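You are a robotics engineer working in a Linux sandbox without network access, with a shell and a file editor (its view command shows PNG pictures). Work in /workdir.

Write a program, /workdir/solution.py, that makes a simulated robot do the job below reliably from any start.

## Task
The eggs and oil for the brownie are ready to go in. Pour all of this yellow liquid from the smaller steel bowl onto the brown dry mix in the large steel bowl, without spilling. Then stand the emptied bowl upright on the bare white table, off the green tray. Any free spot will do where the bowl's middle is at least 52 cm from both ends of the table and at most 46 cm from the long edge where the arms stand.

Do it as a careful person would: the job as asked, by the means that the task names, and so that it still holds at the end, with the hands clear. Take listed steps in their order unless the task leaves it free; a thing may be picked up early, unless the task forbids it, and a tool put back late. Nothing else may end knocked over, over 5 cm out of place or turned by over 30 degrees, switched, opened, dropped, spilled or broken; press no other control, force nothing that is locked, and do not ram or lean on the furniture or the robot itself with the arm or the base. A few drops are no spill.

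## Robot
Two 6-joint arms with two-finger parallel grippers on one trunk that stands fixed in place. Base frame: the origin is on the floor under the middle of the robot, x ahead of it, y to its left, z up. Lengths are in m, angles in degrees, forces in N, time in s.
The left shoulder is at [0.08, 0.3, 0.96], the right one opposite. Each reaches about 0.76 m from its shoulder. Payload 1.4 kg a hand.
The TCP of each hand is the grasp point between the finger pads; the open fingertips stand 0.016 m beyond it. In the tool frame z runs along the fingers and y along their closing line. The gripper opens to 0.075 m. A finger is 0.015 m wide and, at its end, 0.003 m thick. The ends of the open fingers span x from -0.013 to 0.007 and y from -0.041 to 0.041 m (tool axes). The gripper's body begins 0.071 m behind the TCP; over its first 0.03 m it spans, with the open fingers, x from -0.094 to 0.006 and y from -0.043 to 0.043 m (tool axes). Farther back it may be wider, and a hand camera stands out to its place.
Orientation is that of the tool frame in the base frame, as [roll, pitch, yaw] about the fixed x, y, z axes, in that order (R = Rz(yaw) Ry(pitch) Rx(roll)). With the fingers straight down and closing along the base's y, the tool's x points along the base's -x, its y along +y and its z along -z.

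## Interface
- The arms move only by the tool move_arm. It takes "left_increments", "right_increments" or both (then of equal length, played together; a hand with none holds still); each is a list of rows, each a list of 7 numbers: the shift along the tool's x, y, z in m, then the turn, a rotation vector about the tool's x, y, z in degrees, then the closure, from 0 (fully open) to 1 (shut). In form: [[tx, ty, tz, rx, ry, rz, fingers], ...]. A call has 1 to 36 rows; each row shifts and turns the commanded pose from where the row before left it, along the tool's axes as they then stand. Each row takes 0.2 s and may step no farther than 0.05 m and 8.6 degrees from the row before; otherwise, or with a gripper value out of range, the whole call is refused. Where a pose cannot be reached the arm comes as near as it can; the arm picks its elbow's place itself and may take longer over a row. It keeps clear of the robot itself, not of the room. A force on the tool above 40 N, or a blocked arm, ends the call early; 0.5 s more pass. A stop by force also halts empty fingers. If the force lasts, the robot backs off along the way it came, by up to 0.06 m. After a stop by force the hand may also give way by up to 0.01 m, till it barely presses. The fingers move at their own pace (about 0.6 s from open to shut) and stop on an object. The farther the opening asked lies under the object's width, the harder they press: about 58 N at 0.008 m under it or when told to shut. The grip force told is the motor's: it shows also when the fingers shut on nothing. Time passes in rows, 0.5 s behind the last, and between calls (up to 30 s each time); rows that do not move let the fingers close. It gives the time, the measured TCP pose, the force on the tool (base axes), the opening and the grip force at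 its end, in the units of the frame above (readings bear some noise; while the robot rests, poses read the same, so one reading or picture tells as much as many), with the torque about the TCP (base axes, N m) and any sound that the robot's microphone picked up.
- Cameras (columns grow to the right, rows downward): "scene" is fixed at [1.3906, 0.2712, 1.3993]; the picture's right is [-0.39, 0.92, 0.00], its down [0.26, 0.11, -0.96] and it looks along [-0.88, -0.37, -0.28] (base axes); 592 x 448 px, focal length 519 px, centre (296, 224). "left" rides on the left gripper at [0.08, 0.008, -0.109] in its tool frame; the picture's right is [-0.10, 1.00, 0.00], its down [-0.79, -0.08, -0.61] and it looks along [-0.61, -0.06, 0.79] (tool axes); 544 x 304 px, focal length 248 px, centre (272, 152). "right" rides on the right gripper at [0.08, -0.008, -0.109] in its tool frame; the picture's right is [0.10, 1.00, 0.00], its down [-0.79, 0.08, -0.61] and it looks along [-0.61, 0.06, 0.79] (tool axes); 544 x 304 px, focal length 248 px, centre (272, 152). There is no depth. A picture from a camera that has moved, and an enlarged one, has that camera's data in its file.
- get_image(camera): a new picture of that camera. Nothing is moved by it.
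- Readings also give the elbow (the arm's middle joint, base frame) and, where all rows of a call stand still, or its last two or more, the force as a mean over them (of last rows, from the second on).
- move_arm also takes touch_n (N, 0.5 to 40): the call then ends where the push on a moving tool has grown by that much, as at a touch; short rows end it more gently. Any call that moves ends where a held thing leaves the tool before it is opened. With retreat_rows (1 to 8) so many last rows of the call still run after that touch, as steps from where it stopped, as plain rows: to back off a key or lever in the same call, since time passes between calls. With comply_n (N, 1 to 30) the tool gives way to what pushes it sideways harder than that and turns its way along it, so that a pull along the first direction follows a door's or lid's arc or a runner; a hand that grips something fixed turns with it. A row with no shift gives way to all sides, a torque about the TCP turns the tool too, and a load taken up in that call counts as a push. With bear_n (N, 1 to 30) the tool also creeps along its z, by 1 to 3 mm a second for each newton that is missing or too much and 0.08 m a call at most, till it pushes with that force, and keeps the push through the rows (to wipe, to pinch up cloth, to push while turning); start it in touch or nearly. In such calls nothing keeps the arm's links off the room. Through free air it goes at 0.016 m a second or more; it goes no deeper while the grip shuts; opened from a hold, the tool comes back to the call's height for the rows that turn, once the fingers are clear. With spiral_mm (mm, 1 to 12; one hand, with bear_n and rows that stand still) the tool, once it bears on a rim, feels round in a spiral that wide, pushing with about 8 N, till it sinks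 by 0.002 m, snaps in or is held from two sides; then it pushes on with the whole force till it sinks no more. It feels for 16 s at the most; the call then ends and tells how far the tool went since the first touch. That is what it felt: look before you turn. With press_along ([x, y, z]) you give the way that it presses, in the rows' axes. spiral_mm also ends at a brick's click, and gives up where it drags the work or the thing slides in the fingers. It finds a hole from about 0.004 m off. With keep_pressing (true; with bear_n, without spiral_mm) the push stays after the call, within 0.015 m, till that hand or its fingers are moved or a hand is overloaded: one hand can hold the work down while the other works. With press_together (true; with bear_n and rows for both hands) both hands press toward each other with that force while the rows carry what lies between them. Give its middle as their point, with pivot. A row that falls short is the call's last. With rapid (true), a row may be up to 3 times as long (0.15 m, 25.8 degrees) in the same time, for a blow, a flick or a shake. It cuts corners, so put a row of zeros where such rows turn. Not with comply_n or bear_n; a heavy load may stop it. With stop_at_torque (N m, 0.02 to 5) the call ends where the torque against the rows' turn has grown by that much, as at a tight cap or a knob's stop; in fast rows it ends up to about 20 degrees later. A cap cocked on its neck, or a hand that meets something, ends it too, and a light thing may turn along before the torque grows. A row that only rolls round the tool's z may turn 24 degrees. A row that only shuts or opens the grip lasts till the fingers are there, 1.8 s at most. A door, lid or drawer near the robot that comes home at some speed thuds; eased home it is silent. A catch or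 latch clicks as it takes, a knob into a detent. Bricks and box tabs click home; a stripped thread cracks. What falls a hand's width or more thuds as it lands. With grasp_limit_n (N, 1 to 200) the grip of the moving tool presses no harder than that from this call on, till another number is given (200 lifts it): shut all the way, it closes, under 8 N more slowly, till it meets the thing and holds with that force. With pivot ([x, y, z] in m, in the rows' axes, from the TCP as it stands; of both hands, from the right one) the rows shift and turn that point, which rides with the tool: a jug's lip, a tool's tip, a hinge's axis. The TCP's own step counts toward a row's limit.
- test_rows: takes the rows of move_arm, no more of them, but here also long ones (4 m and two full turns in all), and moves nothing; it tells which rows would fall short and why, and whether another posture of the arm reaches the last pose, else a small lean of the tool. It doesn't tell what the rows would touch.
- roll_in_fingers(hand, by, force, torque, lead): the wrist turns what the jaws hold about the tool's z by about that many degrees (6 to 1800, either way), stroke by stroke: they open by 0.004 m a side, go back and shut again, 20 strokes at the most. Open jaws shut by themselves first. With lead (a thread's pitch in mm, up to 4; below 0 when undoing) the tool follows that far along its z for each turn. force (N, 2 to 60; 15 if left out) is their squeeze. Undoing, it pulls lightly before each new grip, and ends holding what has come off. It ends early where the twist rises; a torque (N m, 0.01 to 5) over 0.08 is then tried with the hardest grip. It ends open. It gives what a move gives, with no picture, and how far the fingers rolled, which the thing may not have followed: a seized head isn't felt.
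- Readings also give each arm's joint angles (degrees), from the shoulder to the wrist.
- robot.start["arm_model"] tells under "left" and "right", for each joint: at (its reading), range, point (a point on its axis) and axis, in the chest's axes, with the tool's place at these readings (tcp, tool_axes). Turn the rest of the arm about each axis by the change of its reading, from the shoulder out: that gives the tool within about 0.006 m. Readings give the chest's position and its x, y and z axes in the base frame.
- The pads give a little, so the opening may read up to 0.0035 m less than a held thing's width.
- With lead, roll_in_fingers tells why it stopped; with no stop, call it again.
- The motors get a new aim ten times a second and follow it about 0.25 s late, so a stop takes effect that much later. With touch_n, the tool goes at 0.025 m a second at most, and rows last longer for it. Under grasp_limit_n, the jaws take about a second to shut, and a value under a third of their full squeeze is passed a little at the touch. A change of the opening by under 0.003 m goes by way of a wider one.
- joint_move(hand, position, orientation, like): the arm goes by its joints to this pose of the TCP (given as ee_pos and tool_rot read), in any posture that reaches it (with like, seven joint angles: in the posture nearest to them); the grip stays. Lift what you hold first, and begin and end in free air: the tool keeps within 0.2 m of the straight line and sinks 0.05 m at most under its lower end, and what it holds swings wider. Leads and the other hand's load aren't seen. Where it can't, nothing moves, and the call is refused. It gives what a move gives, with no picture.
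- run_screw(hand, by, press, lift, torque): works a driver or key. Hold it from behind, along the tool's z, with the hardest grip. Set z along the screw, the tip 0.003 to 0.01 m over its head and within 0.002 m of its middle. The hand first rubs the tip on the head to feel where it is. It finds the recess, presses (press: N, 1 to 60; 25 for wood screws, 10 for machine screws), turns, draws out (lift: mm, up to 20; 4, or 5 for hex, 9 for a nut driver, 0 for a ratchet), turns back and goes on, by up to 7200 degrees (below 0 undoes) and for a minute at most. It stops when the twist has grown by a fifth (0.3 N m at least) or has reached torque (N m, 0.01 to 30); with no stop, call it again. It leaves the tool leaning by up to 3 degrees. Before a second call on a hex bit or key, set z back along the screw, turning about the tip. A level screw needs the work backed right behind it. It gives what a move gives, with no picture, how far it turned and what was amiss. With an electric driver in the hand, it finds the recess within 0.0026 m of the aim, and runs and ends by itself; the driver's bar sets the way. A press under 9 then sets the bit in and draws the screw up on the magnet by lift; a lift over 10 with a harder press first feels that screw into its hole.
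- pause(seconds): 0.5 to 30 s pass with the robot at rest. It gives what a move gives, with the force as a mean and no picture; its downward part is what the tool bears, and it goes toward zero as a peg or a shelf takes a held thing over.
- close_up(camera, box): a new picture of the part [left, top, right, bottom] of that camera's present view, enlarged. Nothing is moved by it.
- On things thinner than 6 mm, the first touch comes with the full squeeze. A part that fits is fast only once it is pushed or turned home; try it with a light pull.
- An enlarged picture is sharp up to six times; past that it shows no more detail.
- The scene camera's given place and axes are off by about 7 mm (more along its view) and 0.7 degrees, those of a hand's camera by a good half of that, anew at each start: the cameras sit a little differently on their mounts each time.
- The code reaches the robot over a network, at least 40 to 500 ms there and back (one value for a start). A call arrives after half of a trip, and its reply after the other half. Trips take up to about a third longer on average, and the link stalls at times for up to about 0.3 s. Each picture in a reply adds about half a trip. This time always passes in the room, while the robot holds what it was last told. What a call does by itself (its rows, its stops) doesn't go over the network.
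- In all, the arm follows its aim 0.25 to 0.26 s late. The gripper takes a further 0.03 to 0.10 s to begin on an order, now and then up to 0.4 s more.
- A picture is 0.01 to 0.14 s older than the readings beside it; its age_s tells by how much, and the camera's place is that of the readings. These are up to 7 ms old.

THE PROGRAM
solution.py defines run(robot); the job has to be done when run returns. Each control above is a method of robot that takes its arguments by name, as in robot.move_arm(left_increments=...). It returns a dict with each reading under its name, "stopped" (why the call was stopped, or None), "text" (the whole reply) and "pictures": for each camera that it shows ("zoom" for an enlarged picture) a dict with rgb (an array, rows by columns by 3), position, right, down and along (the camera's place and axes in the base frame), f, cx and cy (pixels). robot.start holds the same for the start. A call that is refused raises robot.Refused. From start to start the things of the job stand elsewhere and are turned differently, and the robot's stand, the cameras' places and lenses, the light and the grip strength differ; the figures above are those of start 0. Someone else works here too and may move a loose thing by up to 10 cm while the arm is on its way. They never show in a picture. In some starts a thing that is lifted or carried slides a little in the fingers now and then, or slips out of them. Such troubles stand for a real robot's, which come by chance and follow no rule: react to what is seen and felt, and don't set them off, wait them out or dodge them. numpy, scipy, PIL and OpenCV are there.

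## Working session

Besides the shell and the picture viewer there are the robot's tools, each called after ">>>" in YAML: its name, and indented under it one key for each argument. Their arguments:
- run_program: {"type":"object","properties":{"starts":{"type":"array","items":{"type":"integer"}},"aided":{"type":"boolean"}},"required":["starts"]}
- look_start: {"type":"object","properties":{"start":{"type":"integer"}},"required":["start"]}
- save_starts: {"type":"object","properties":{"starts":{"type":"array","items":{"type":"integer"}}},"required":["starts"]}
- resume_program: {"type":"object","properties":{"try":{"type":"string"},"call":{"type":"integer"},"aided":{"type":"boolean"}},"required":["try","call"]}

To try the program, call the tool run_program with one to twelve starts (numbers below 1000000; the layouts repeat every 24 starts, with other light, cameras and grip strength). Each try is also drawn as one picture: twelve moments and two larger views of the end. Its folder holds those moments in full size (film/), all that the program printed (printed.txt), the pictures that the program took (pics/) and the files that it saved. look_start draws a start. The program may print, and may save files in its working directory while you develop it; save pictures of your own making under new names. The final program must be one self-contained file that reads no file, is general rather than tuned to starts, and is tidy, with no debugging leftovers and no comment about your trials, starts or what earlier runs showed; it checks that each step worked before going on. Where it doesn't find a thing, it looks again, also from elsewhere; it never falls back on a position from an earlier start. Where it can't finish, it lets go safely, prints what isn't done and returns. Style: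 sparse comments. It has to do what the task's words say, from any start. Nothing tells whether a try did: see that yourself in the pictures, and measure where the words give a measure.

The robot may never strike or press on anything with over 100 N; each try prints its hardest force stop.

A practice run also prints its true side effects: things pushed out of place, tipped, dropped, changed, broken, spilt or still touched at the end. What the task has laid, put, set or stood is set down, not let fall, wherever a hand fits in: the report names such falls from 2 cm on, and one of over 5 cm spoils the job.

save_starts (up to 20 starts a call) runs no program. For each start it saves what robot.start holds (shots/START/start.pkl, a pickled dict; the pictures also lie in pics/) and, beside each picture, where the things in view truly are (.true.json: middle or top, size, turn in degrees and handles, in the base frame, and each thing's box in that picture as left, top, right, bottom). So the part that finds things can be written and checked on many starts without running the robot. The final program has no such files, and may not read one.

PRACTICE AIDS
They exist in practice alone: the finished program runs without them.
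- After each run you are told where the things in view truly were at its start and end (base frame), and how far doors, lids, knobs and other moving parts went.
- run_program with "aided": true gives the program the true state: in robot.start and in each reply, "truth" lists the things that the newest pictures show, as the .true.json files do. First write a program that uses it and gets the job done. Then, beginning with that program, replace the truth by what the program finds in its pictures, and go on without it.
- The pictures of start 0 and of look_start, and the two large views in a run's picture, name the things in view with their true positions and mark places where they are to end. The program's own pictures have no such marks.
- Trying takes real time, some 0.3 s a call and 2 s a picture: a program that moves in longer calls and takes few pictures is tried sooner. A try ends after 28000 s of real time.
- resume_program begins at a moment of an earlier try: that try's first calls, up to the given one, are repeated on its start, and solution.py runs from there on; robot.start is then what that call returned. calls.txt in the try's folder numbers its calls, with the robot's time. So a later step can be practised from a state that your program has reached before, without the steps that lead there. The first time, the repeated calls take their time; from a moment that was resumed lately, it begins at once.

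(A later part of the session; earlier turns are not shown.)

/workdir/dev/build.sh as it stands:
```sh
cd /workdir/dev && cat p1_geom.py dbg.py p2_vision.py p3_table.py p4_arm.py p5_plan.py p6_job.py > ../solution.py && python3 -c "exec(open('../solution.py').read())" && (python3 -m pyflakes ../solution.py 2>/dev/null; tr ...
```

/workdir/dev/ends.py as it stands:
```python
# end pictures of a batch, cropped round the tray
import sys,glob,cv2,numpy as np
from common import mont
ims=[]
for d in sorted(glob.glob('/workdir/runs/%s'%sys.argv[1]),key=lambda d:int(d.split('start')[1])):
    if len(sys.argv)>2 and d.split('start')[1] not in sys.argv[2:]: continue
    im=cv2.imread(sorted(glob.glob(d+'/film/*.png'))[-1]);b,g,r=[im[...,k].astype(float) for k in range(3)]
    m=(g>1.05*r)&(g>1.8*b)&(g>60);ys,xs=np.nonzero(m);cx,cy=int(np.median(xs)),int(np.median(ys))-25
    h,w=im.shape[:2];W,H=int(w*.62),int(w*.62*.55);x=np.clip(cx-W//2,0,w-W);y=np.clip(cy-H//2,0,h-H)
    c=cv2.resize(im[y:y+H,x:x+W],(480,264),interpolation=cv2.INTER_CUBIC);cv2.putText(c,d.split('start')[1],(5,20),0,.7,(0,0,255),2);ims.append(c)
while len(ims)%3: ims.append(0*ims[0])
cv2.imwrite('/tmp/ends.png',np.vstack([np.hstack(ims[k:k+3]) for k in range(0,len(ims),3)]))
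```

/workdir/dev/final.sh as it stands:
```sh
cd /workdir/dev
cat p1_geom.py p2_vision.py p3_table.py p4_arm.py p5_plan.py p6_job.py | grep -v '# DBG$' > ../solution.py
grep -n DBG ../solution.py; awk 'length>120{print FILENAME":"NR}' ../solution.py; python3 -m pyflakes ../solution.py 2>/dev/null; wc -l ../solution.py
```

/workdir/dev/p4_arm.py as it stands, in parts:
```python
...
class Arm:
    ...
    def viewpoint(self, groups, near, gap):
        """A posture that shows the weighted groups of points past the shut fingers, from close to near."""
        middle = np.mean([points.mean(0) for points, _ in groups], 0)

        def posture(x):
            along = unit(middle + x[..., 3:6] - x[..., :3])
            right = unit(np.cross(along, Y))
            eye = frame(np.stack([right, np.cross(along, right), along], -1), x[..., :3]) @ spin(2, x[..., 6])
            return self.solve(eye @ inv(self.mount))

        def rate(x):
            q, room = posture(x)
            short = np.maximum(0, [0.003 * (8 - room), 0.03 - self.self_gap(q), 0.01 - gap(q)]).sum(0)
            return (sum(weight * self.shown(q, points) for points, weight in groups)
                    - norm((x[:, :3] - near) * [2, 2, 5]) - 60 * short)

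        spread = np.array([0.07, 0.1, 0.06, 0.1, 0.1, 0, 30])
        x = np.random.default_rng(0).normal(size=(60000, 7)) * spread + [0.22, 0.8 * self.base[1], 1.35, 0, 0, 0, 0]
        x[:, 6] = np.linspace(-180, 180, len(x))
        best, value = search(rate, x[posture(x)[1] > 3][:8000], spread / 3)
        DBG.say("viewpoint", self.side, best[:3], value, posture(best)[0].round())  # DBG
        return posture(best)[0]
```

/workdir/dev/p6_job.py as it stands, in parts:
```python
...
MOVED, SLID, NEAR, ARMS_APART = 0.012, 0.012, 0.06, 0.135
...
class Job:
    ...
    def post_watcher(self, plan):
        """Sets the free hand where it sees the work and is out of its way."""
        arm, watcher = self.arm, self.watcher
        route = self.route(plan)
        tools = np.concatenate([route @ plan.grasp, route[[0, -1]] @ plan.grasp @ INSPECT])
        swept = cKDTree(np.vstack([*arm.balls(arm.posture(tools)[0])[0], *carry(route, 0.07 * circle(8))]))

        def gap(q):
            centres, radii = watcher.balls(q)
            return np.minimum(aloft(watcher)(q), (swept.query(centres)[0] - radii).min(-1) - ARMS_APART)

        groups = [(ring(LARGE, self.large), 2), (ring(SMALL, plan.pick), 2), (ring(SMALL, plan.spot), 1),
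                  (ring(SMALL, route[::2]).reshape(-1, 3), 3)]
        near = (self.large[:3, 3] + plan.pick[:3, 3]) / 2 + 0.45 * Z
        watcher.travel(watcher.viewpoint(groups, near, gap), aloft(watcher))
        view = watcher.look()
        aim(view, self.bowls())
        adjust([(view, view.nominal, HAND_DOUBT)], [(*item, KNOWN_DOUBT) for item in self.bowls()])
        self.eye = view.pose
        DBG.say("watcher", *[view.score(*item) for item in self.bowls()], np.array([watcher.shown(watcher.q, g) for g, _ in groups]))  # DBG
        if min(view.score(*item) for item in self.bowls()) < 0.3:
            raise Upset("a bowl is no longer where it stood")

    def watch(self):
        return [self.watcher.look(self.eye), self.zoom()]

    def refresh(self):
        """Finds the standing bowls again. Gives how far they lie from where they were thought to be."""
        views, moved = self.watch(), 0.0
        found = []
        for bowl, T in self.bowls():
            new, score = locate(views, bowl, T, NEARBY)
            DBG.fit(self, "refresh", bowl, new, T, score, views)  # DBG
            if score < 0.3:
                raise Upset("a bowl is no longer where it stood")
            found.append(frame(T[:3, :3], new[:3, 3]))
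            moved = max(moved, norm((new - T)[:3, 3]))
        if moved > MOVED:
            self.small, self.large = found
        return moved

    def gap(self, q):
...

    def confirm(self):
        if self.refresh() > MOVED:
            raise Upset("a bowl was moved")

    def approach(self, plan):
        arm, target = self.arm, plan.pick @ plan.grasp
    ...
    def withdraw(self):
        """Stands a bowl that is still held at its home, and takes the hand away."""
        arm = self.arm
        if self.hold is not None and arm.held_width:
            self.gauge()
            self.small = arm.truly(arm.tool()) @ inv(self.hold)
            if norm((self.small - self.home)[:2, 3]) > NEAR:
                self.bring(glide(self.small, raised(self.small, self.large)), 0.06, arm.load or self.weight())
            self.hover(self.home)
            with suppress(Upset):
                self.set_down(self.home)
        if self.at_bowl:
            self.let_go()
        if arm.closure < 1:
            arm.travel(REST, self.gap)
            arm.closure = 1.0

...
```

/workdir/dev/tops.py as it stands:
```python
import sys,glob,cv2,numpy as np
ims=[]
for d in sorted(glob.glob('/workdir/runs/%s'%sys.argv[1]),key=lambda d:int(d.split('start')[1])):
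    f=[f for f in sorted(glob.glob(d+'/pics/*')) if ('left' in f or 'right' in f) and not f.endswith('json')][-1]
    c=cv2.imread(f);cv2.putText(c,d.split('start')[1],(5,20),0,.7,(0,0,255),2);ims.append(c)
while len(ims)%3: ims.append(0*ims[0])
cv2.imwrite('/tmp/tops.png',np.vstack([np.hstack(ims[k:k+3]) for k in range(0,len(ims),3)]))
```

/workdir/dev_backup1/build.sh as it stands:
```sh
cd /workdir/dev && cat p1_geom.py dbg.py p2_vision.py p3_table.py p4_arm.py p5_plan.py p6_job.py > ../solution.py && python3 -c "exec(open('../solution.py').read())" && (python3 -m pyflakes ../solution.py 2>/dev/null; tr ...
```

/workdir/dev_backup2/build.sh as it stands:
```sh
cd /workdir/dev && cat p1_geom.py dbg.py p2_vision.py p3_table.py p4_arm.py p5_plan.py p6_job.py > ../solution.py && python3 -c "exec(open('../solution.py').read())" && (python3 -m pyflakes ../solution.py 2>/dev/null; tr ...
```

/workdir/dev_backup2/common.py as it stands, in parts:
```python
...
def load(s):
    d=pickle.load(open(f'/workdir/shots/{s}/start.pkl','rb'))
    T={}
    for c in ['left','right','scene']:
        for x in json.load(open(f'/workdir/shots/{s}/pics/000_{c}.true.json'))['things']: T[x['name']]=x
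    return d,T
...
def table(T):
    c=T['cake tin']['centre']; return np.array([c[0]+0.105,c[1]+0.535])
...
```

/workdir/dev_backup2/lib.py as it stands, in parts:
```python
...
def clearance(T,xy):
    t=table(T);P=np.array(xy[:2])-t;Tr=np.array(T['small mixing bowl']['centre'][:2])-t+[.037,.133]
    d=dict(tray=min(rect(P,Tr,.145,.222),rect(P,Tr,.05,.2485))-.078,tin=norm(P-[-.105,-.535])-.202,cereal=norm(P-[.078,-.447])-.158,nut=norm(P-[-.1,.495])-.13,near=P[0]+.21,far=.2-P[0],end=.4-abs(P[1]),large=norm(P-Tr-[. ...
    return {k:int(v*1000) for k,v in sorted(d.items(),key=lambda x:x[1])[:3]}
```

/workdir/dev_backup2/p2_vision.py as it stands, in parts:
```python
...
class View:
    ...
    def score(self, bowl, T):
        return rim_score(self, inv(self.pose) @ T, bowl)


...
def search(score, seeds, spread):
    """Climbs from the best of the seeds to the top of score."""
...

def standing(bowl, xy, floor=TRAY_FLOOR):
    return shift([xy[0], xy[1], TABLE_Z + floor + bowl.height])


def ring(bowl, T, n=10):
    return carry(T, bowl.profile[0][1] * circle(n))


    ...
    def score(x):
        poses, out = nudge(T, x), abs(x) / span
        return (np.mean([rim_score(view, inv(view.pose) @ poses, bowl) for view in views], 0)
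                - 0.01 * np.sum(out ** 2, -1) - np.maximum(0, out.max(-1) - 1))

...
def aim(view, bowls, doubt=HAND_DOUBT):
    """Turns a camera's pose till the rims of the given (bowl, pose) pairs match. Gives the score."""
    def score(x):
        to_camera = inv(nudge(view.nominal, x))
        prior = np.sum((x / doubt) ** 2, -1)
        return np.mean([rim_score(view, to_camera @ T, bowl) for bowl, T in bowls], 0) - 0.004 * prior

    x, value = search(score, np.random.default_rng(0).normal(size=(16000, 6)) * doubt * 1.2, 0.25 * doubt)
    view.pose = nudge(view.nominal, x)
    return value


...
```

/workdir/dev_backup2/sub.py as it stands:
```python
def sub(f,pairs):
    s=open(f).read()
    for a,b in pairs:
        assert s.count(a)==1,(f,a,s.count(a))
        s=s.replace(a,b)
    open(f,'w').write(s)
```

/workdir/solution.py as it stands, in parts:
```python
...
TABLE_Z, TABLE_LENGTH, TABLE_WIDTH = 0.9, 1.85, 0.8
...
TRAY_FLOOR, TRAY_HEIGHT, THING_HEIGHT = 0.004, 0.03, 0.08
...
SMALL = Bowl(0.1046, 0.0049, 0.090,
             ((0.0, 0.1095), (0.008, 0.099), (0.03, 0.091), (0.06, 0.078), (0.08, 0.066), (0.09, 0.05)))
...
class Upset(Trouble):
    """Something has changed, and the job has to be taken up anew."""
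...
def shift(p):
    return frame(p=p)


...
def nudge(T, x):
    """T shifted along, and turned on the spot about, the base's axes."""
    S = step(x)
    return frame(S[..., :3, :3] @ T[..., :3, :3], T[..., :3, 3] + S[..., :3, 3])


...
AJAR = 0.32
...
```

```bash
cd /workdir/dev; cat > e6.py <<'E'
from sub import sub
sub('p2_vision.py',[
('''def standing(bowl, xy, floor=TRAY_FLOOR):
    return shift([xy[0], xy[1], TABLE_Z + floor + bowl.height])''','''def standing(bowl, xy):
    return shift([xy[0], xy[1], TABLE_Z + TRAY_FLOOR + bowl.height])'''),
(''' pairs match. Gives the score."""''',''' pairs match."""'''),
('''    x, value = search(score, np.random.default_rng(0).normal(size=(16000, 6)) * doubt * 1.2, 0.25 * doubt)
    view.pose = nudge(view.nominal, x)
    return value
''','''    x, _ = search(score, np.random.default_rng(0).normal(size=(16000, 6)) * doubt * 1.2, 0.25 * doubt)
    view.pose = nudge(view.nominal, x)
'''),
])
sub('p4_arm.py',[
('''        best, value = search(rate,''','''        best, _ = search(rate,'''),
('''best[:3], value, posture''','''best[:3], _, posture'''),
])
sub('p6_job.py',[
('(ring(SMALL, plan.spot), 1),','(ring(SMALL, plan.spot), 2),'),
('''        if arm.closure < 1:''','''        if arm.closure == AJAR:'''),
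('''        views, moved = self.watch(), 0.0
        found = []
''','''        views, found, moved = self.watch(), [], 0.0
'''),
('''    def refresh(self):
        """Finds the standing bowls again. Gives how far they lie from where they were thought to be."""''','''    def confirm(self):
        """Checks that both bowls still stand where they were found."""'''),
('''            self.small, self.large = found
        return moved
''','''            self.small, self.large = found
            raise Upset("a bowl was moved")
'''),
('''    def confirm(self):
        if self.refresh() > MOVED:
            raise Upset("a bowl was moved")

''',''),
])
E
python3 e6.py; python3 t16.py 0.135 $(seq 0 23) | tr -s ' ' | cut -c1-90; bash final.sh; python3 mock.py | grep layout; python3 - <<'E'
import ast,re,collections
src=open('/workdir/solution.py').read();t=ast.parse(src)
names=set()
for n in ast.walk(t):
    if isinstance(n,(ast.FunctionDef,ast.ClassDef)): names.add(n.name)
    if isinstance(n,ast.Name) and isinstance(n.ctx,ast.Store): names.add(n.id)
    if isinstance(n,ast.Attribute) and isinstance(n.ctx,ast.Store): names.add(n.attr)
    if isinstance(n,ast.alias): names.add(n.asname or n.name)
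print('unused',[x for x in names if len(re.findall(r'\b%s\b'%x,src))<2])
for f in ast.walk(t):
    if isinstance(f,ast.FunctionDef):
        st={n.id for n in ast.walk(f) if isinstance(n,ast.Name) and isinstance(n.ctx,ast.Store)}|{a.arg for a in f.args.args}
        ld={n.id for n in ast.walk(f) if isinstance(n,ast.Name) and isinstance(n.ctx,ast.Load)}
        if st-ld-{'_','self'}: print(f.name,st-ld)
print(re.findall(r'\n\n\n\n.*',src),re.findall(r'[^\n]\n\n# ---.*',src))
E
grep -n "#" ../solution.py | cut -c1-130
```

```text
0 r [0.2 0.29 1.38] [0.87 1. 0.99 0.86] gaps [0.258 0.124 0.283 0.385 0.039]
1 r [0.22 0.32 1.41] [0.83 0.95 1. 0.91] gaps [0.323 0.178 0.077 0.08 0.036]
2 r [0.22 0.27 1.38] [0.84 1. 0.96 0.85] gaps [0.199 0.102 0.225 0.393 0.039]
3 r [0.34 0.39 1.41] [0.7 1. 1. 0.95] gaps [0.289 0.182 0.319 0.519 0.039]
4 r [0.2 0.28 1.39] [0.85 1. 1. 0.88] gaps [0.273 0.119 0.295 0.377 0.039]
5 r [0.25 0.22 1.38] [0.89 1. 0.99 0.83] gaps [0.167 0.077 0.192 0.341 0.039]
6 r [0.22 0.29 1.41] [0.85 1. 1. 0.89] gaps [0.322 0.175 0.066 0.068 0.034]
7 l [ 0.2 -0.27 1.45] [0.77 0.97 0.95 0.91] gaps [0.159 0.215 0.063 0.069 0.038]
8 r [0.2 0.29 1.37] [0.86 1. 0.98 0.87] gaps [0.261 0.102 0.286 0.379 0.039]
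9 r [0.2 0.29 1.35] [1. 1. 0.95 0.87] gaps [0.321 0.216 0.34 0.372 0.039]
10 r [0.21 0.3 1.47] [0.7 1. 1. 0.93] gaps [0.262 0.158 0.293 0.424 0.039]
11 r [0.24 0.24 1.43] [0.86 1. 1. 0.92] gaps [0.295 0.166 0.081 0.085 0.039]
12 r [0.23 0.25 1.39] [0.85 1. 1. 0.89] gaps [0.282 0.124 0.303 0.369 0.039]
13 r [0.22 0.26 1.39] [0.84 1. 1. 0.88] gaps [0.232 0.088 0.255 0.383 0.039]
14 r [0.2 0.29 1.41] [0.86 1. 0.98 0.88] gaps [0.305 0.223 0.325 0.387 0.039]
15 r [0.22 0.28 1.41] [0.85 1. 1. 0.9 ] gaps [0.333 0.181 0.074 0.078 0.039]
16 r [0.22 0.34 1.41] [0.82 0.96 1. 0.92] gaps [0.323 0.174 0.071 0.075 0.034]
17 l [ 0.2 -0.28 1.45] [0.78 0.99 1. 0.92] gaps [0.182 0.261 0.068 0.075 0.039]
18 r [0.2 0.21 1.35] [0.9 1. 0.89 0.84] gaps [0.213 0.131 0.231 0.307 0.039]
19 r [0.22 0.33 1.41] [0.82 0.91 1. 0.92] gaps [0.321 0.177 0.07 0.072 0.032]
20 r [0.21 0.27 1.38] [0.85 1. 1. 0.85] gaps [0.248 0.083 0.275 0.372 0.039]
21 r [0.23 0.28 1.38] [1. 1. 0.95 0.85] gaps [0.296 0.194 0.315 0.387 0.039]
22 r [0.22 0.25 1.42] [0.85 1. 1. 0.89] gaps [0.332 0.183 0.071 0.074 0.039]
23 r [0.2 0.3 1.35] [1. 1. 1. 0.9] gaps [0.321 0.172 0.342 0.391 0.039]
1209 ../solution.py
layout 0 {} moves 45 held 28 True [ 0.406 -0.356  0.99 ]
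layout 17 {3: 0.003, 12: 0.0} moves 91 held 41 True [ 0.454 -0.228  0.99 ]
layout 16 {9: 'blocked', 14: 'force 45', 55: 0.003} moves 85 held 53 True [0.398 0.244 0.99 ]
unused ['run']
[] []
20:# A bowl's frame lies in the middle of its flange ring, z up. The profile is (depth below it, radius).
28:# Doubts are standard deviations of a pose: three in metres, three in degrees.
33:# Spans bound a search for a pose, in the same units.
56:# ---------------------------------------------------------------- geometry
138:# ---------------------------------------------------------------- rims in pictures
149:        # Bare steel is bright in blue, where the tray, the mix and the liquid are dark.
308:# ---------------------------------------------------------------- the table
429:# ---------------------------------------------------------------- arms
431:# Joints: base yaw, shoulder, elbow, wrist pitch, wrist yaw, roll.
433:WRIST_BEND = 132  # of pitch and yaw together, beyond which the hand nears the forearm
434:STIFFNESS = np.array([80, 80, 80, 10, 10, 10])  # N m a radian
435:FRICTION = np.array([0.25, 0.4, 0.45, 0.35, 0.3, 0.2])  # degrees that a moving joint trails
607:            # The sag under a load can pass for a blocked arm.
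680:# ---------------------------------------------------------------- planning
684:BACKED_OFF, INSPECT = shift(-0.092 * Z), spin(1, 26, -0.162 * Z)  # from the grasp, in the tool frame
689:# The bowl's x axis points to the grasp; lip is the bearing from there to where the liquid leaves.
690:# The tipping may begin nearer to the robot, by shortcut, to spare reach.
812:# ---------------------------------------------------------------- the job
817:SLIPPED = shift([0.02, 0, 0.036])  # from the grasp to a hold by the fingertips
847:        self.grasp = self.hold = None  # the tool in the held bowl's frame, as meant and as seen
```

>>> run_program:
  starts: [104,107,108,109,116,117,118,119,120,122,124,126]
  aided: false

```text
start 104: the program ran to its end; ended at 146 s after 89 calls; force stops 0; side effects: none; picture: runs/022_start104/film.png
truly, at the start (base frame, m): small mixing bowl middle [0.484, -0.161, 0.95], turned 90.0 degrees; large mixing bowl middle [0.524, 0.084, 0.961], turned 90.0 degrees; white table top [0.57, -0.05, 0.9], turned 90.0 degrees; hazelnut dish middle [0.47, 0.445, 0.923], turned 90.0 degrees; lid middle [0.39, 0.55, 1.02], turned 75.0 degrees; cocoa tin middle [0.39, 0.55, 0.963], turned 75.0 degrees; cake tin middle [0.465, -0.585, 0.937], turned 90.0 degrees; fork middle [0.576, 0.143, 0.98], turned -111.0 degrees; silicone spatula middle [0.465, -0.745, 0.906], turned -178.0 degrees; lid middle [0.4, 0.67, 1.067], turned 90.0 degrees; sugar jar middle [0.4, 0.67, 0.982], turned 90.0 degrees; serving tray middle [0.521, -0.028, 0.915], turned 90.0 degrees; cereal bowl middle [0.648, -0.497, 0.931], turned 90.0 degrees; spoon middle [0.515, 0.65, 0.909], turned 98.0 degrees
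truly, at the end (base frame, m): small mixing bowl middle [0.416, -0.366, 0.946], turned 76.0 degrees; large mixing bowl middle [0.524, 0.084, 0.961], turned 90.0 degrees; white table top [0.57, -0.05, 0.9], turned 90.0 degrees; small hanging ring middle [0.352, -0.282, 0.962], turned to 72.1 degrees (shut 8.0, open 100.0); lid middle [0.39, 0.55, 1.02], turned 75.0 degrees; fork middle [0.575, 0.143, 0.98], turned -111.0 degrees; cake tin middle [0.465, -0.585, 0.937], turned 90.0 degrees
truly, parts that move: large hanging ring turns from 8 (shut) to 100 (open) degrees: 33.2 at the start, 33.2 to 34.4 on the way, 34.4 at the end; small hanging ring turns from 8 (shut) to 100 (open) degrees: 90 at the start, 8.6 to 92.4 on the way, 72.1 at the end; split ring turns from -70 (shut) to 70 (open) degrees: 0 at the start, 0 to 0 on the way, 0 at the end

start 107: the program ran to its end; ended at 188 s after 92 calls; force stops 0; side effects: none; picture: runs/022_start107/film.png
truly, at the start (base frame, m): small mixing bowl middle [0.582, -0.3, 0.95], turned 90.0 degrees; large mixing bowl middle [0.622, -0.055, 0.961], turned 90.0 degrees; hazelnut dish middle [0.52, 0.445, 0.923], turned 90.0 degrees; serving tray middle [0.619, -0.167, 0.915], turned 90.0 degrees; cake tin middle [0.515, -0.585, 0.937], turned 90.0 degrees; cereal bowl middle [0.698, -0.497, 0.931], turned 90.0 degrees
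truly, at the end (base frame, m): small mixing bowl middle [0.456, 0.174, 0.946], turned 111.0 degrees; large mixing bowl middle [0.622, -0.055, 0.961], turned 90.0 degrees; small hanging ring middle [0.355, 0.204, 0.962], turned to 72.2 degrees (shut 8.0, open 100.0)
truly, parts that move: small hanging ring turns from 8 (shut) to 100 (open) degrees: 90 at the start, 13.3 to 92 on the way, 72.2 at the end; large hanging ring turns from 8 (shut) to 100 (open) degrees: 33.2 at the start, 33.2 to 35.3 on the way, 35.3 at the end; split ring turns from -70 (shut) to 70 (open) degrees: 0 at the start, 0 to 0 on the way, 0 at the end

start 108: the program ran to its end; ended at 158 s after 95 calls; force stops 0; side effects: none; picture: runs/022_start108/film.png
truly, at the start (base frame, m): small mixing bowl middle [0.508, -0.211, 0.95], turned 90.0 degrees; large mixing bowl middle [0.548, 0.034, 0.961], turned 90.0 degrees; white table top [0.62, -0.1, 0.9], turned 90.0 degrees; hazelnut dish middle [0.52, 0.395, 0.923], turned 90.0 degrees; cocoa tin middle [0.44, 0.5, 0.963], turned 75.0 degrees; lid middle [0.44, 0.5, 1.02], turned 75.0 degrees; serving tray middle [0.545, -0.078, 0.915], turned 90.0 degrees; fork middle [0.6, 0.093, 0.98], turned -111.0 degrees; cake tin middle [0.515, -0.635, 0.937], turned 90.0 degrees; spoon middle [0.565, 0.6, 0.909], turned 98.0 degrees; large hanging ring middle [0.658, -0.067, 0.992], turned to 33.2 degrees (shut 8.0, open 100.0)
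truly, at the end (base frame, m): small mixing bowl middle [0.454, -0.42, 0.946], turned 70.0 degrees; large mixing bowl middle [0.548, 0.034, 0.961], turned 90.0 degrees; white table top [0.62, -0.1, 0.9], turned 90.0 degrees; small hanging ring middle [0.399, -0.331, 0.962], turned to 72.6 degrees (shut 8.0, open 100.0); fork middle [0.599, 0.093, 0.98], turned -111.0 degrees
truly, parts that move: large hanging ring turns from 8 (shut) to 100 (open) degrees: 33.2 at the start, 33.2 to 34.3 on the way, 34.3 at the end; small hanging ring turns from 8 (shut) to 100 (open) degrees: 90 at the start, 12.3 to 90.8 on the way, 72.6 at the end; split ring turns from -70 (shut) to 70 (open) degrees: 0 at the start, 0 to 0 on the way, 0 at the end

start 109: the program ran to its end; ended at 190 s after 91 calls; force stops 0; side effects: none; picture: runs/022_start109/film.png
truly, at the start (base frame, m): small mixing bowl middle [0.49, -0.161, 0.95], turned 90.0 degrees; large mixing bowl middle [0.53, 0.084, 0.961], turned 90.0 degrees; hazelnut dish middle [0.52, 0.445, 0.923], turned 90.0 degrees; serving tray middle [0.527, -0.028, 0.915], turned 90.0 degrees; fork middle [0.582, 0.143, 0.98], turned -111.0 degrees; cake tin middle [0.515, -0.585, 0.937], turned 90.0 degrees; large hanging ring middle [0.64, -0.017, 0.992], turned to 33.2 degrees (shut 8.0, open 100.0)
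truly, at the end (base frame, m): small mixing bowl middle [0.452, -0.369, 0.946], turned 83.0 degrees; large mixing bowl middle [0.53, 0.084, 0.961], turned 90.0 degrees; white table top [0.62, -0.05, 0.9], turned 90.0 degrees; small hanging ring middle [0.377, -0.295, 0.962], turned to 72.5 degrees (shut 8.0, open 100.0); fork middle [0.581, 0.143, 0.98], turned -111.0 degrees
truly, parts that move: large hanging ring turns from 8 (shut) to 100 (open) degrees: 33.2 at the start, 33.2 to 34.2 on the way, 34.2 at the end; small hanging ring turns from 8 (shut) to 100 (open) degrees: 90 at the start, 9 to 90.5 on the way, 72.5 at the end; split ring turns from -70 (shut) to 70 (open) degrees: 0 at the start, 0 to 0 on the way, 0 at the end

start 116: the program ran to its end; ended at 155 s after 90 calls; force stops 0; side effects: none; picture: runs/022_start116/film.png
truly, at the start (base frame, m): small mixing bowl middle [0.464, -0.161, 0.95], turned 90.0 degrees; large mixing bowl middle [0.504, 0.084, 0.961], turned 90.0 degrees; white table top [0.57, -0.05, 0.9], turned 90.0 degrees; hazelnut dish middle [0.47, 0.445, 0.923], turned 90.0 degrees; lid middle [0.39, 0.55, 1.02], turned 75.0 degrees; cocoa tin middle [0.39, 0.55, 0.963], turned 75.0 degrees; cake tin middle [0.465, -0.585, 0.937], turned 90.0 degrees; fork middle [0.556, 0.143, 0.98], turned -111.0 degrees; silicone spatula middle [0.465, -0.745, 0.906], turned -178.0 degrees; serving tray middle [0.501, -0.028, 0.915], turned 90.0 degrees; cereal bowl middle [0.648, -0.497, 0.931], turned 90.0 degrees; large hanging ring middle [0.614, -0.017, 0.992], turned to 33.2 degrees (shut 8.0, open 100.0); spoon middle [0.515, 0.65, 0.909], turned 98.0 degrees
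truly, at the end (base frame, m): small mixing bowl middle [0.416, -0.361, 0.946], turned 77.0 degrees; large mixing bowl middle [0.504, 0.084, 0.961], turned 90.0 degrees; white table top [0.57, -0.05, 0.9], turned 90.0 degrees; small hanging ring middle [0.349, -0.28, 0.962], turned to 72.8 degrees (shut 8.0, open 100.0); fork middle [0.555, 0.143, 0.98], turned -111.0 degrees; cake tin middle [0.465, -0.585, 0.937], turned 90.0 degrees
truly, parts that move: large hanging ring turns from 8 (shut) to 100 (open) degrees: 33.2 at the start, 33.2 to 34.1 on the way, 34.1 at the end; split ring turns from -70 (shut) to 70 (open) degrees: 0 at the start, 0 to 0 on the way, 0 at the end; small hanging ring turns from 8 (shut) to 100 (open) degrees: 90 at the start, 13.5 to 91 on the way, 72.8 at the end

start 117: the program ran to its end; ended at 159 s after 91 calls; force stops 0; side effects: none; picture: runs/022_start117/film.png
truly, at the start (base frame, m): small mixing bowl middle [0.582, -0.207, 0.95], turned 90.0 degrees; large mixing bowl middle [0.622, 0.038, 0.961], turned 90.0 degrees; white table top [0.62, -0.05, 0.9], turned 90.0 degrees; hazelnut dish middle [0.52, 0.445, 0.923], turned 90.0 degrees; cocoa tin middle [0.44, 0.55, 0.963], turned 75.0 degrees; lid middle [0.44, 0.55, 1.02], turned 75.0 degrees; cake tin middle [0.515, -0.585, 0.937], turned 90.0 degrees; serving tray middle [0.619, -0.074, 0.915], turned 90.0 degrees; sugar jar middle [0.45, 0.67, 0.982], turned 90.0 degrees; fork middle [0.674, 0.097, 0.98], turned -111.0 degrees; lid middle [0.45, 0.67, 1.067], turned 90.0 degrees; cereal bowl middle [0.698, -0.497, 0.931], turned 90.0 degrees
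truly, at the end (base frame, m): small mixing bowl middle [0.436, 0.239, 0.946], turned 105.0 degrees; large mixing bowl middle [0.622, 0.038, 0.961], turned 90.0 degrees; white table top [0.62, -0.05, 0.9], turned 90.0 degrees; small hanging ring middle [0.339, 0.28, 0.962], turned to 74.4 degrees (shut 8.0, open 100.0)
truly, parts that move: small hanging ring turns from 8 (shut) to 100 (open) degrees: 90 at the start, 8 to 92 on the way, 74.4 at the end; large hanging ring turns from 8 (shut) to 100 (open) degrees: 33.2 at the start, 33.2 to 34.3 on the way, 34.3 at the end; split ring turns from -70 (shut) to 70 (open) degrees: 0 at the start, 0 to 0 on the way, 0 at the end

start 118: the program ran to its end; ended at 157 s after 93 calls; force stops 0; side effects: none; picture: runs/022_start118/film.png
truly, at the start (base frame, m): small mixing bowl middle [0.532, -0.298, 0.95], turned 90.0 degrees; large mixing bowl middle [0.572, -0.053, 0.961], turned 90.0 degrees; hazelnut dish middle [0.47, 0.445, 0.923], turned 90.0 degrees; lid middle [0.39, 0.55, 1.02], turned 75.0 degrees; cocoa tin middle [0.39, 0.55, 0.963], turned 75.0 degrees; cake tin middle [0.465, -0.585, 0.937], turned 90.0 degrees; silicone spatula middle [0.465, -0.745, 0.906], turned -178.0 degrees; cereal bowl middle [0.648, -0.497, 0.931], turned 90.0 degrees; fork middle [0.624, 0.006, 0.98], turned -111.0 degrees; spoon middle [0.515, 0.65, 0.909], turned 98.0 degrees
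truly, at the end (base frame, m): small mixing bowl middle [0.416, 0.183, 0.946], turned 142.0 degrees; large mixing bowl middle [0.572, -0.053, 0.961], turned 90.0 degrees; cake tin middle [0.465, -0.585, 0.937], turned 90.0 degrees; serving tray middle [0.569, -0.165, 0.915], turned 90.0 degrees
truly, parts that move: small hanging ring turns from 8 (shut) to 100 (open) degrees: 90 at the start, 88 to 90 on the way, 89 at the end; large hanging ring turns from 8 (shut) to 100 (open) degrees: 33.2 at the start, 33.2 to 34.6 on the way, 34.6 at the end; split ring turns from -70 (shut) to 70 (open) degrees: 0 at the start, 0 to 0 on the way, 0 at the end

start 119: the program ran to its end; ended at 153 s after 90 calls; force stops 0; side effects: none; picture: runs/022_start119/film.png
truly, at the start (base frame, m): small mixing bowl middle [0.532, -0.23, 0.95], turned 90.0 degrees; large mixing bowl middle [0.572, 0.015, 0.961], turned 90.0 degrees; white table top [0.57, -0.15, 0.9], turned 90.0 degrees; lid middle [0.39, 0.45, 1.02], turned 75.0 degrees; hazelnut dish middle [0.47, 0.345, 0.923], turned 90.0 degrees; cocoa tin middle [0.39, 0.45, 0.963], turned 75.0 degrees; cake tin middle [0.465, -0.685, 0.937], turned 90.0 degrees; lid middle [0.4, 0.57, 1.067], turned 90.0 degrees; sugar jar middle [0.4, 0.57, 0.982], turned 90.0 degrees; fork middle [0.624, 0.074, 0.98], turned -111.0 degrees; small hanging ring middle [0.453, -0.168, 0.965], turned to 90.0 degrees (shut 8.0, open 100.0); spoon middle [0.515, 0.55, 0.909], turned 98.0 degrees; kitchen scale middle [0.685, 0.425, 0.909], turned 90.0 degrees; silicone spatula middle [0.465, -0.845, 0.906], turned -178.0 degrees; cereal bowl middle [0.648, -0.597, 0.931], turned 90.0 degrees
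truly, at the end (base frame, m): small mixing bowl middle [0.472, -0.452, 0.946], turned 59.0 degrees; large mixing bowl middle [0.572, 0.015, 0.961], turned 90.0 degrees; white table top [0.57, -0.15, 0.9], turned 90.0 degrees; lid middle [0.39, 0.45, 1.02], turned 75.0 degrees; cocoa tin middle [0.39, 0.45, 0.963], turned 75.0 degrees; lid middle [0.4, 0.57, 1.067], turned 90.0 degrees; hazelnut dish middle [0.47, 0.345, 0.923], turned 90.0 degrees
truly, parts that move: small hanging ring turns from 8 (shut) to 100 (open) degrees: 90 at the start, 12.4 to 90 on the way, 71.9 at the end; large hanging ring turns from 8 (shut) to 100 (open) degrees: 33.2 at the start, 33.2 to 34.2 on the way, 34.2 at the end; split ring turns from -70 (shut) to 70 (open) degrees: 0 at the start, 0 to 0 on the way, 0 at the end

start 120: the program ran to its end; ended at 155 s after 89 calls; force stops 0; side effects: none; picture: runs/022_start120/film.png
truly, at the start (base frame, m): small mixing bowl middle [0.5, -0.161, 0.95], turned 90.0 degrees; large mixing bowl middle [0.54, 0.084, 0.961], turned 90.0 degrees; white table top [0.57, -0.05, 0.9], turned 90.0 degrees; hazelnut dish middle [0.47, 0.445, 0.923], turned 90.0 degrees; cocoa tin middle [0.39, 0.55, 0.963], turned 75.0 degrees; cake tin middle [0.465, -0.585, 0.937], turned 90.0 degrees; fork middle [0.592, 0.143, 0.98], turned -111.0 degrees; silicone spatula middle [0.465, -0.745, 0.906], turned -178.0 degrees; small hanging ring middle [0.421, -0.099, 0.965], turned to 90.0 degrees (shut 8.0, open 100.0); serving tray middle [0.537, -0.028, 0.915], turned 90.0 degrees; cereal bowl middle [0.648, -0.497, 0.931], turned 90.0 degrees
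truly, at the end (base frame, m): small mixing bowl middle [0.405, -0.375, 0.946], turned 81.0 degrees; large mixing bowl middle [0.54, 0.084, 0.961], turned 90.0 degrees; white table top [0.57, -0.05, 0.9], turned 90.0 degrees; small hanging ring middle [0.333, -0.298, 0.962], turned to 74.2 degrees (shut 8.0, open 100.0); fork middle [0.591, 0.143, 0.98], turned -111.0 degrees; cake tin middle [0.465, -0.585, 0.937], turned 90.0 degrees
truly, parts that move: small hanging ring turns from 8 (shut) to 100 (open) degrees: 90 at the start, 13.5 to 90.5 on the way, 74.2 at the end; large hanging ring turns from 8 (shut) to 100 (open) degrees: 33.2 at the start, 33.2 to 34.3 on the way, 34.3 at the end; split ring turns from -70 (shut) to 70 (open) degrees: 0 at the start, 0 to 0 on the way, 0 at the end

start 122: the program ran to its end; ended at 167 s after 91 calls; force stops 0; side effects: none; picture: runs/022_start122/film.png
truly, at the start (base frame, m): small mixing bowl middle [0.486, -0.111, 0.95], turned 90.0 degrees; large mixing bowl middle [0.526, 0.134, 0.961], turned 90.0 degrees; hazelnut dish middle [0.52, 0.495, 0.923], turned 90.0 degrees; fork middle [0.578, 0.193, 0.98], turned -111.0 degrees; cake tin middle [0.515, -0.535, 0.937], turned 90.0 degrees; cocoa tin middle [0.44, 0.6, 0.963], turned 75.0 degrees; serving tray middle [0.523, 0.022, 0.915], turned 90.0 degrees; lid middle [0.44, 0.6, 1.02], turned 75.0 degrees; cereal bowl middle [0.698, -0.447, 0.931], turned 90.0 degrees; large hanging ring middle [0.636, 0.033, 0.992], turned to 33.2 degrees (shut 8.0, open 100.0); split ring middle [0.65, 0.029, 0.973], turned to 0.0 degrees (shut -70.0, open 70.0)
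truly, at the end (base frame, m): small mixing bowl middle [0.456, -0.324, 0.946], turned 88.0 degrees; large mixing bowl middle [0.526, 0.134, 0.961], turned 90.0 degrees; white table top [0.62, 0.0, 0.9], turned 90.0 degrees; small hanging ring middle [0.376, -0.256, 0.962], turned to 72.5 degrees (shut 8.0, open 100.0); fork middle [0.577, 0.192, 0.98], turned -111.0 degrees; cake tin middle [0.515, -0.535, 0.937], turned 90.0 degrees
truly, parts that move: large hanging ring turns from 8 (shut) to 100 (open) degrees: 33.2 at the start, 33.2 to 34.5 on the way, 34.5 at the end; split ring turns from -70 (shut) to 70 (open) degrees: 0 at the start, 0 to 0 on the way, 0 at the end; small hanging ring turns from 8 (shut) to 100 (open) degrees: 90 at the start, 10.4 to 90.6 on the way, 72.5 at the end

start 124: the program ran to its end; ended at 165 s after 89 calls; force stops 0; side effects: none; picture: runs/022_start124/film.png
truly, at the start (base frame, m): small mixing bowl middle [0.487, -0.161, 0.95], turned 90.0 degrees; large mixing bowl middle [0.527, 0.084, 0.961], turned 90.0 degrees; white table top [0.57, -0.05, 0.9], turned 90.0 degrees; hazelnut dish middle [0.47, 0.445, 0.923], turned 90.0 degrees; lid middle [0.39, 0.55, 1.02], turned 75.0 degrees; cocoa tin middle [0.39, 0.55, 0.963], turned 75.0 degrees; cake tin middle [0.465, -0.585, 0.937], turned 90.0 degrees; fork middle [0.579, 0.143, 0.98], turned -111.0 degrees; silicone spatula middle [0.465, -0.745, 0.906], turned -178.0 degrees; serving tray middle [0.524, -0.028, 0.915], turned 90.0 degrees; cereal bowl middle [0.648, -0.497, 0.931], turned 90.0 degrees
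truly, at the end (base frame, m): small mixing bowl middle [0.395, -0.366, 0.946], turned 73.0 degrees; large mixing bowl middle [0.527, 0.084, 0.961], turned 90.0 degrees; white table top [0.57, -0.05, 0.9], turned 90.0 degrees; small hanging ring middle [0.334, -0.28, 0.962], turned to 73.6 degrees (shut 8.0, open 100.0); cake tin middle [0.465, -0.585, 0.937], turned 90.0 degrees; lid middle [0.39, 0.55, 1.02], turned 75.0 degrees
truly, parts that move: large hanging ring turns from 8 (shut) to 100 (open) degrees: 33.2 at the start, 33.2 to 34.2 on the way, 34.2 at the end; small hanging ring turns from 8 (shut) to 100 (open) degrees: 90 at the start, 48.1 to 90.5 on the way, 73.6 at the end; split ring turns from -70 (shut) to 70 (open) degrees: 0 at the start, 0 to 0 on the way, 0 at the end

start 126: the program ran to its end; ended at 151 s after 91 calls; force stops 0; side effects: none; picture: runs/022_start126/film.png
truly, at the start (base frame, m): small mixing bowl middle [0.532, -0.26, 0.95], turned 90.0 degrees; large mixing bowl middle [0.572, -0.015, 0.961], turned 90.0 degrees; hazelnut dish middle [0.47, 0.445, 0.923], turned 90.0 degrees; lid middle [0.39, 0.55, 1.02], turned 75.0 degrees; cocoa tin middle [0.39, 0.55, 0.963], turned 75.0 degrees; cake tin middle [0.465, -0.585, 0.937], turned 90.0 degrees; small hanging ring middle [0.453, -0.198, 0.965], turned to 90.0 degrees (shut 8.0, open 100.0); silicone spatula middle [0.465, -0.745, 0.906], turned -178.0 degrees; lid middle [0.4, 0.67, 1.067], turned 90.0 degrees; sugar jar middle [0.4, 0.67, 0.982], turned 90.0 degrees; fork middle [0.624, 0.044, 0.98], turned -111.0 degrees; cereal bowl middle [0.648, -0.497, 0.931], turned 90.0 degrees
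truly, at the end (base frame, m): small mixing bowl middle [0.395, 0.199, 0.946], turned 114.0 degrees; large mixing bowl middle [0.572, -0.015, 0.961], turned 90.0 degrees; small hanging ring middle [0.293, 0.224, 0.962], turned to 72.6 degrees (shut 8.0, open 100.0); cake tin middle [0.465, -0.585, 0.937], turned 90.0 degrees
truly, parts that move: small hanging ring turns from 8 (shut) to 100 (open) degrees: 90 at the start, 9.4 to 90.2 on the way, 72.6 at the end; large hanging ring turns from 8 (shut) to 100 (open) degrees: 33.2 at the start, 33.2 to 34.9 on the way, 34.9 at the end; split ring turns from -70 (shut) to 70 (open) degrees: 0 at the start, 0 to 0 on the way, 0 at the end
```

```bash
cd /workdir/dev; cp ../solution.py solution_022.py; tail -n 5 ../runs/022*/printed.txt | grep -v '^$' | grep -v '==>' ; python3 ends.py '022*'; python3 tops.py '022*'; cat > cl.py <<'E'
from lib import *
a=sys.argv[1].split()
for k in range(0,len(a),3):
    T=load(int(a[k])%24)[1];p=np.array([float(a[k+1]),float(a[k+2])]);d=p-table(T)
    print(a[k],'from ends %.3f from edge %.3f'%(.92-abs(d[1]),d[0]+.26),clearance(T,p))
E
python3 cl.py "104 .416 -.366 107 .456 .174 108 .454 -.42 109 .452 -.369 116 .416 -.361 117 .436 .239 118 .416 .183 119 .472 -.452 120 .405 -.375 122 .456 -.324 124 .395 -.366 126 .395 .199"
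```

```text
104 from ends 0.604 from edge 0.106 {'tin': 22, 'tray': 27, 'near': 55}
107 from ends 0.696 from edge 0.096 {'large': 39, 'tray': 42, 'near': 46}
108 from ends 0.600 from edge 0.094 {'tin': 21, 'tray': 24, 'near': 44}
109 from ends 0.601 from edge 0.092 {'tray': 17, 'tin': 22, 'near': 42}
116 from ends 0.609 from edge 0.106 {'tray': 13, 'tin': 27, 'near': 55}
117 from ends 0.631 from edge 0.076 {'tray': 20, 'near': 25, 'large': 30}
118 from ends 0.687 from edge 0.106 {'large': 39, 'tray': 48, 'near': 55}
119 from ends 0.618 from edge 0.162 {'tin': 31, 'tray': 38, 'cereal': 70}
120 from ends 0.595 from edge 0.095 {'tin': 16, 'near': 44, 'tray': 46}
122 from ends 0.596 from edge 0.096 {'tin': 17, 'tray': 20, 'near': 46}
124 from ends 0.604 from edge 0.085 {'tin': 27, 'near': 34, 'tray': 37}
126 from ends 0.671 from edge 0.085 {'tray': 29, 'large': 34, 'near': 34}
```

View /tmp/ends.png

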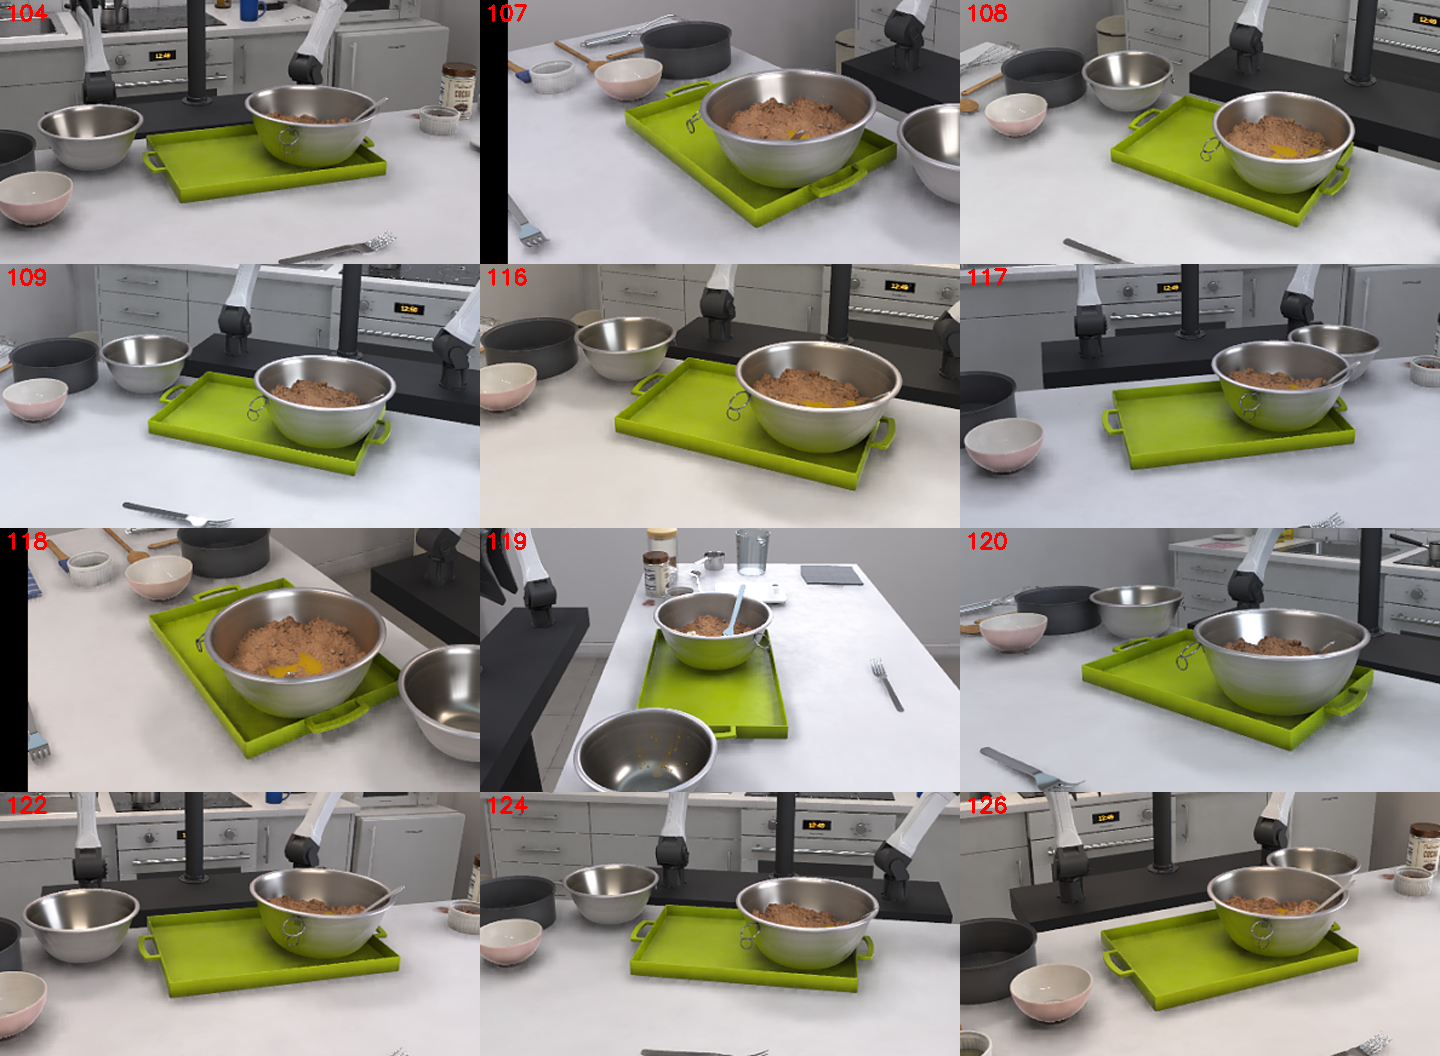

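View /tmp/tops.png

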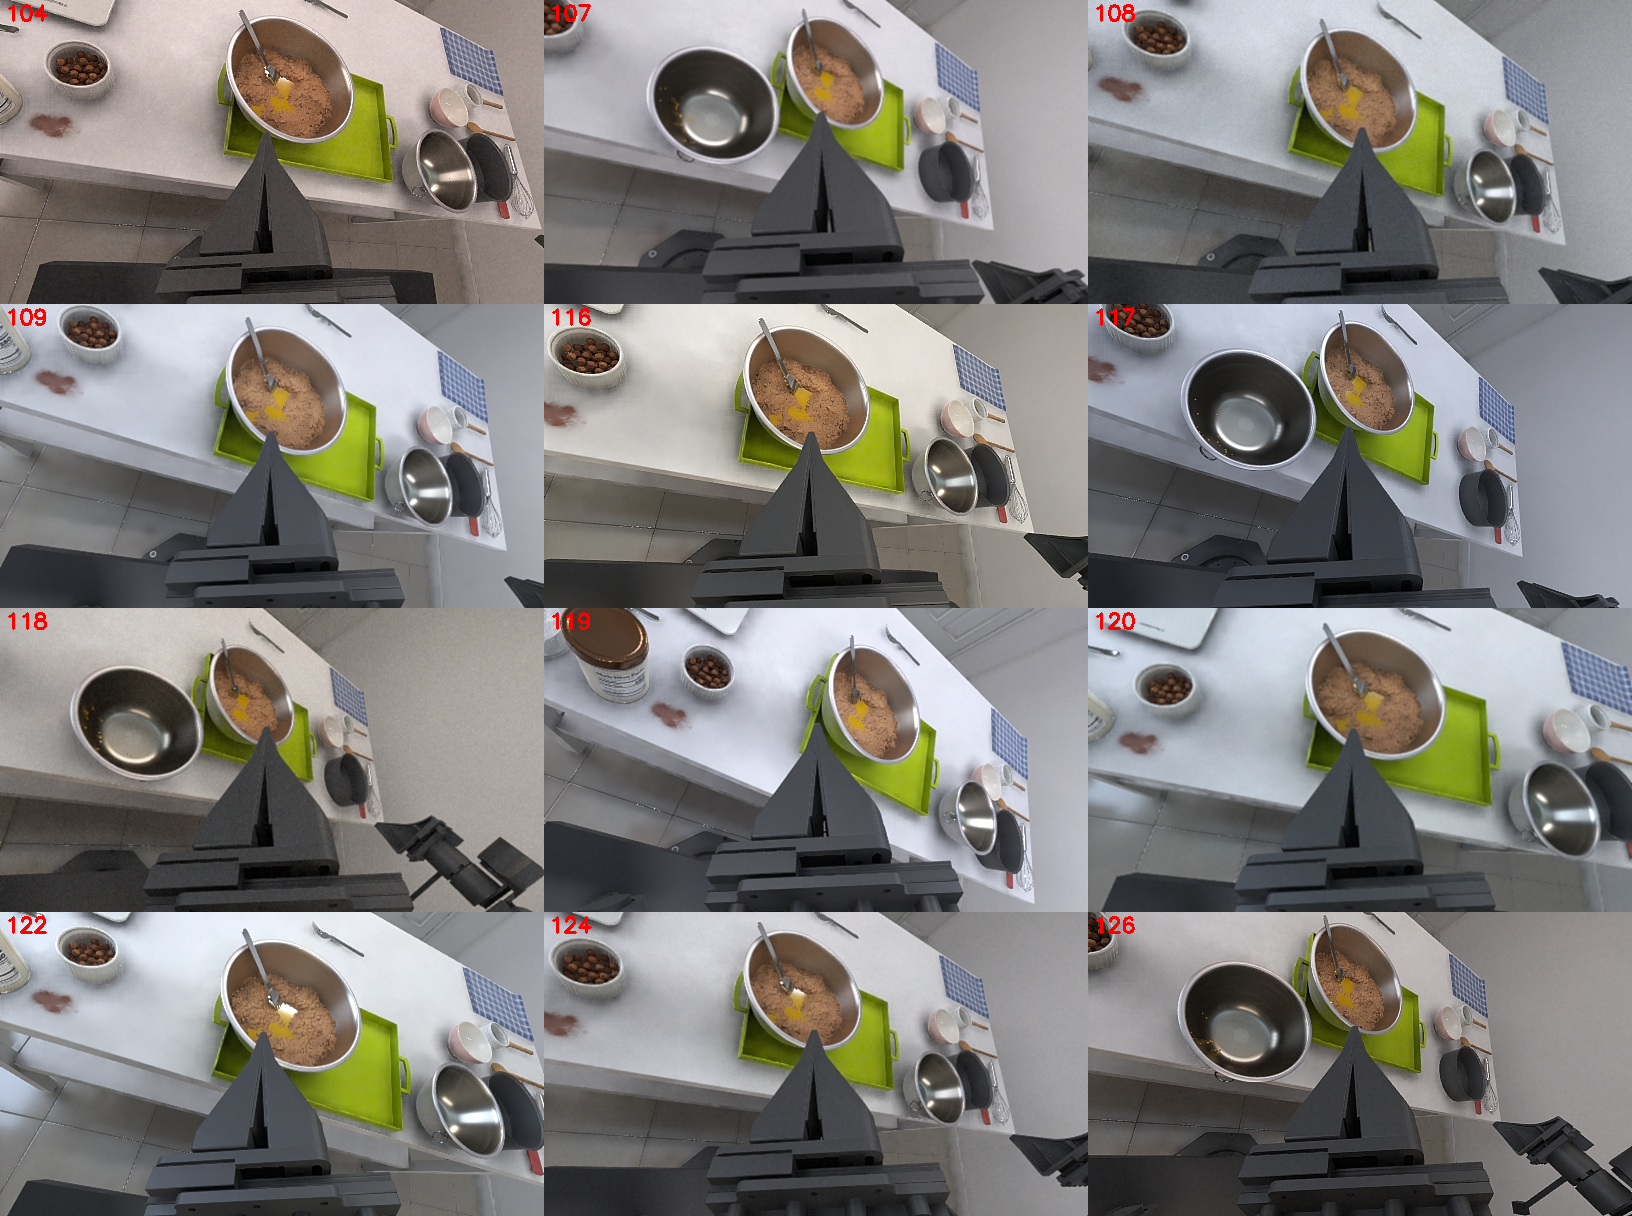

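```bash
cd /workdir/dev; bash build.sh; python3 mock.py | grep -c layout
```

```text
3
```

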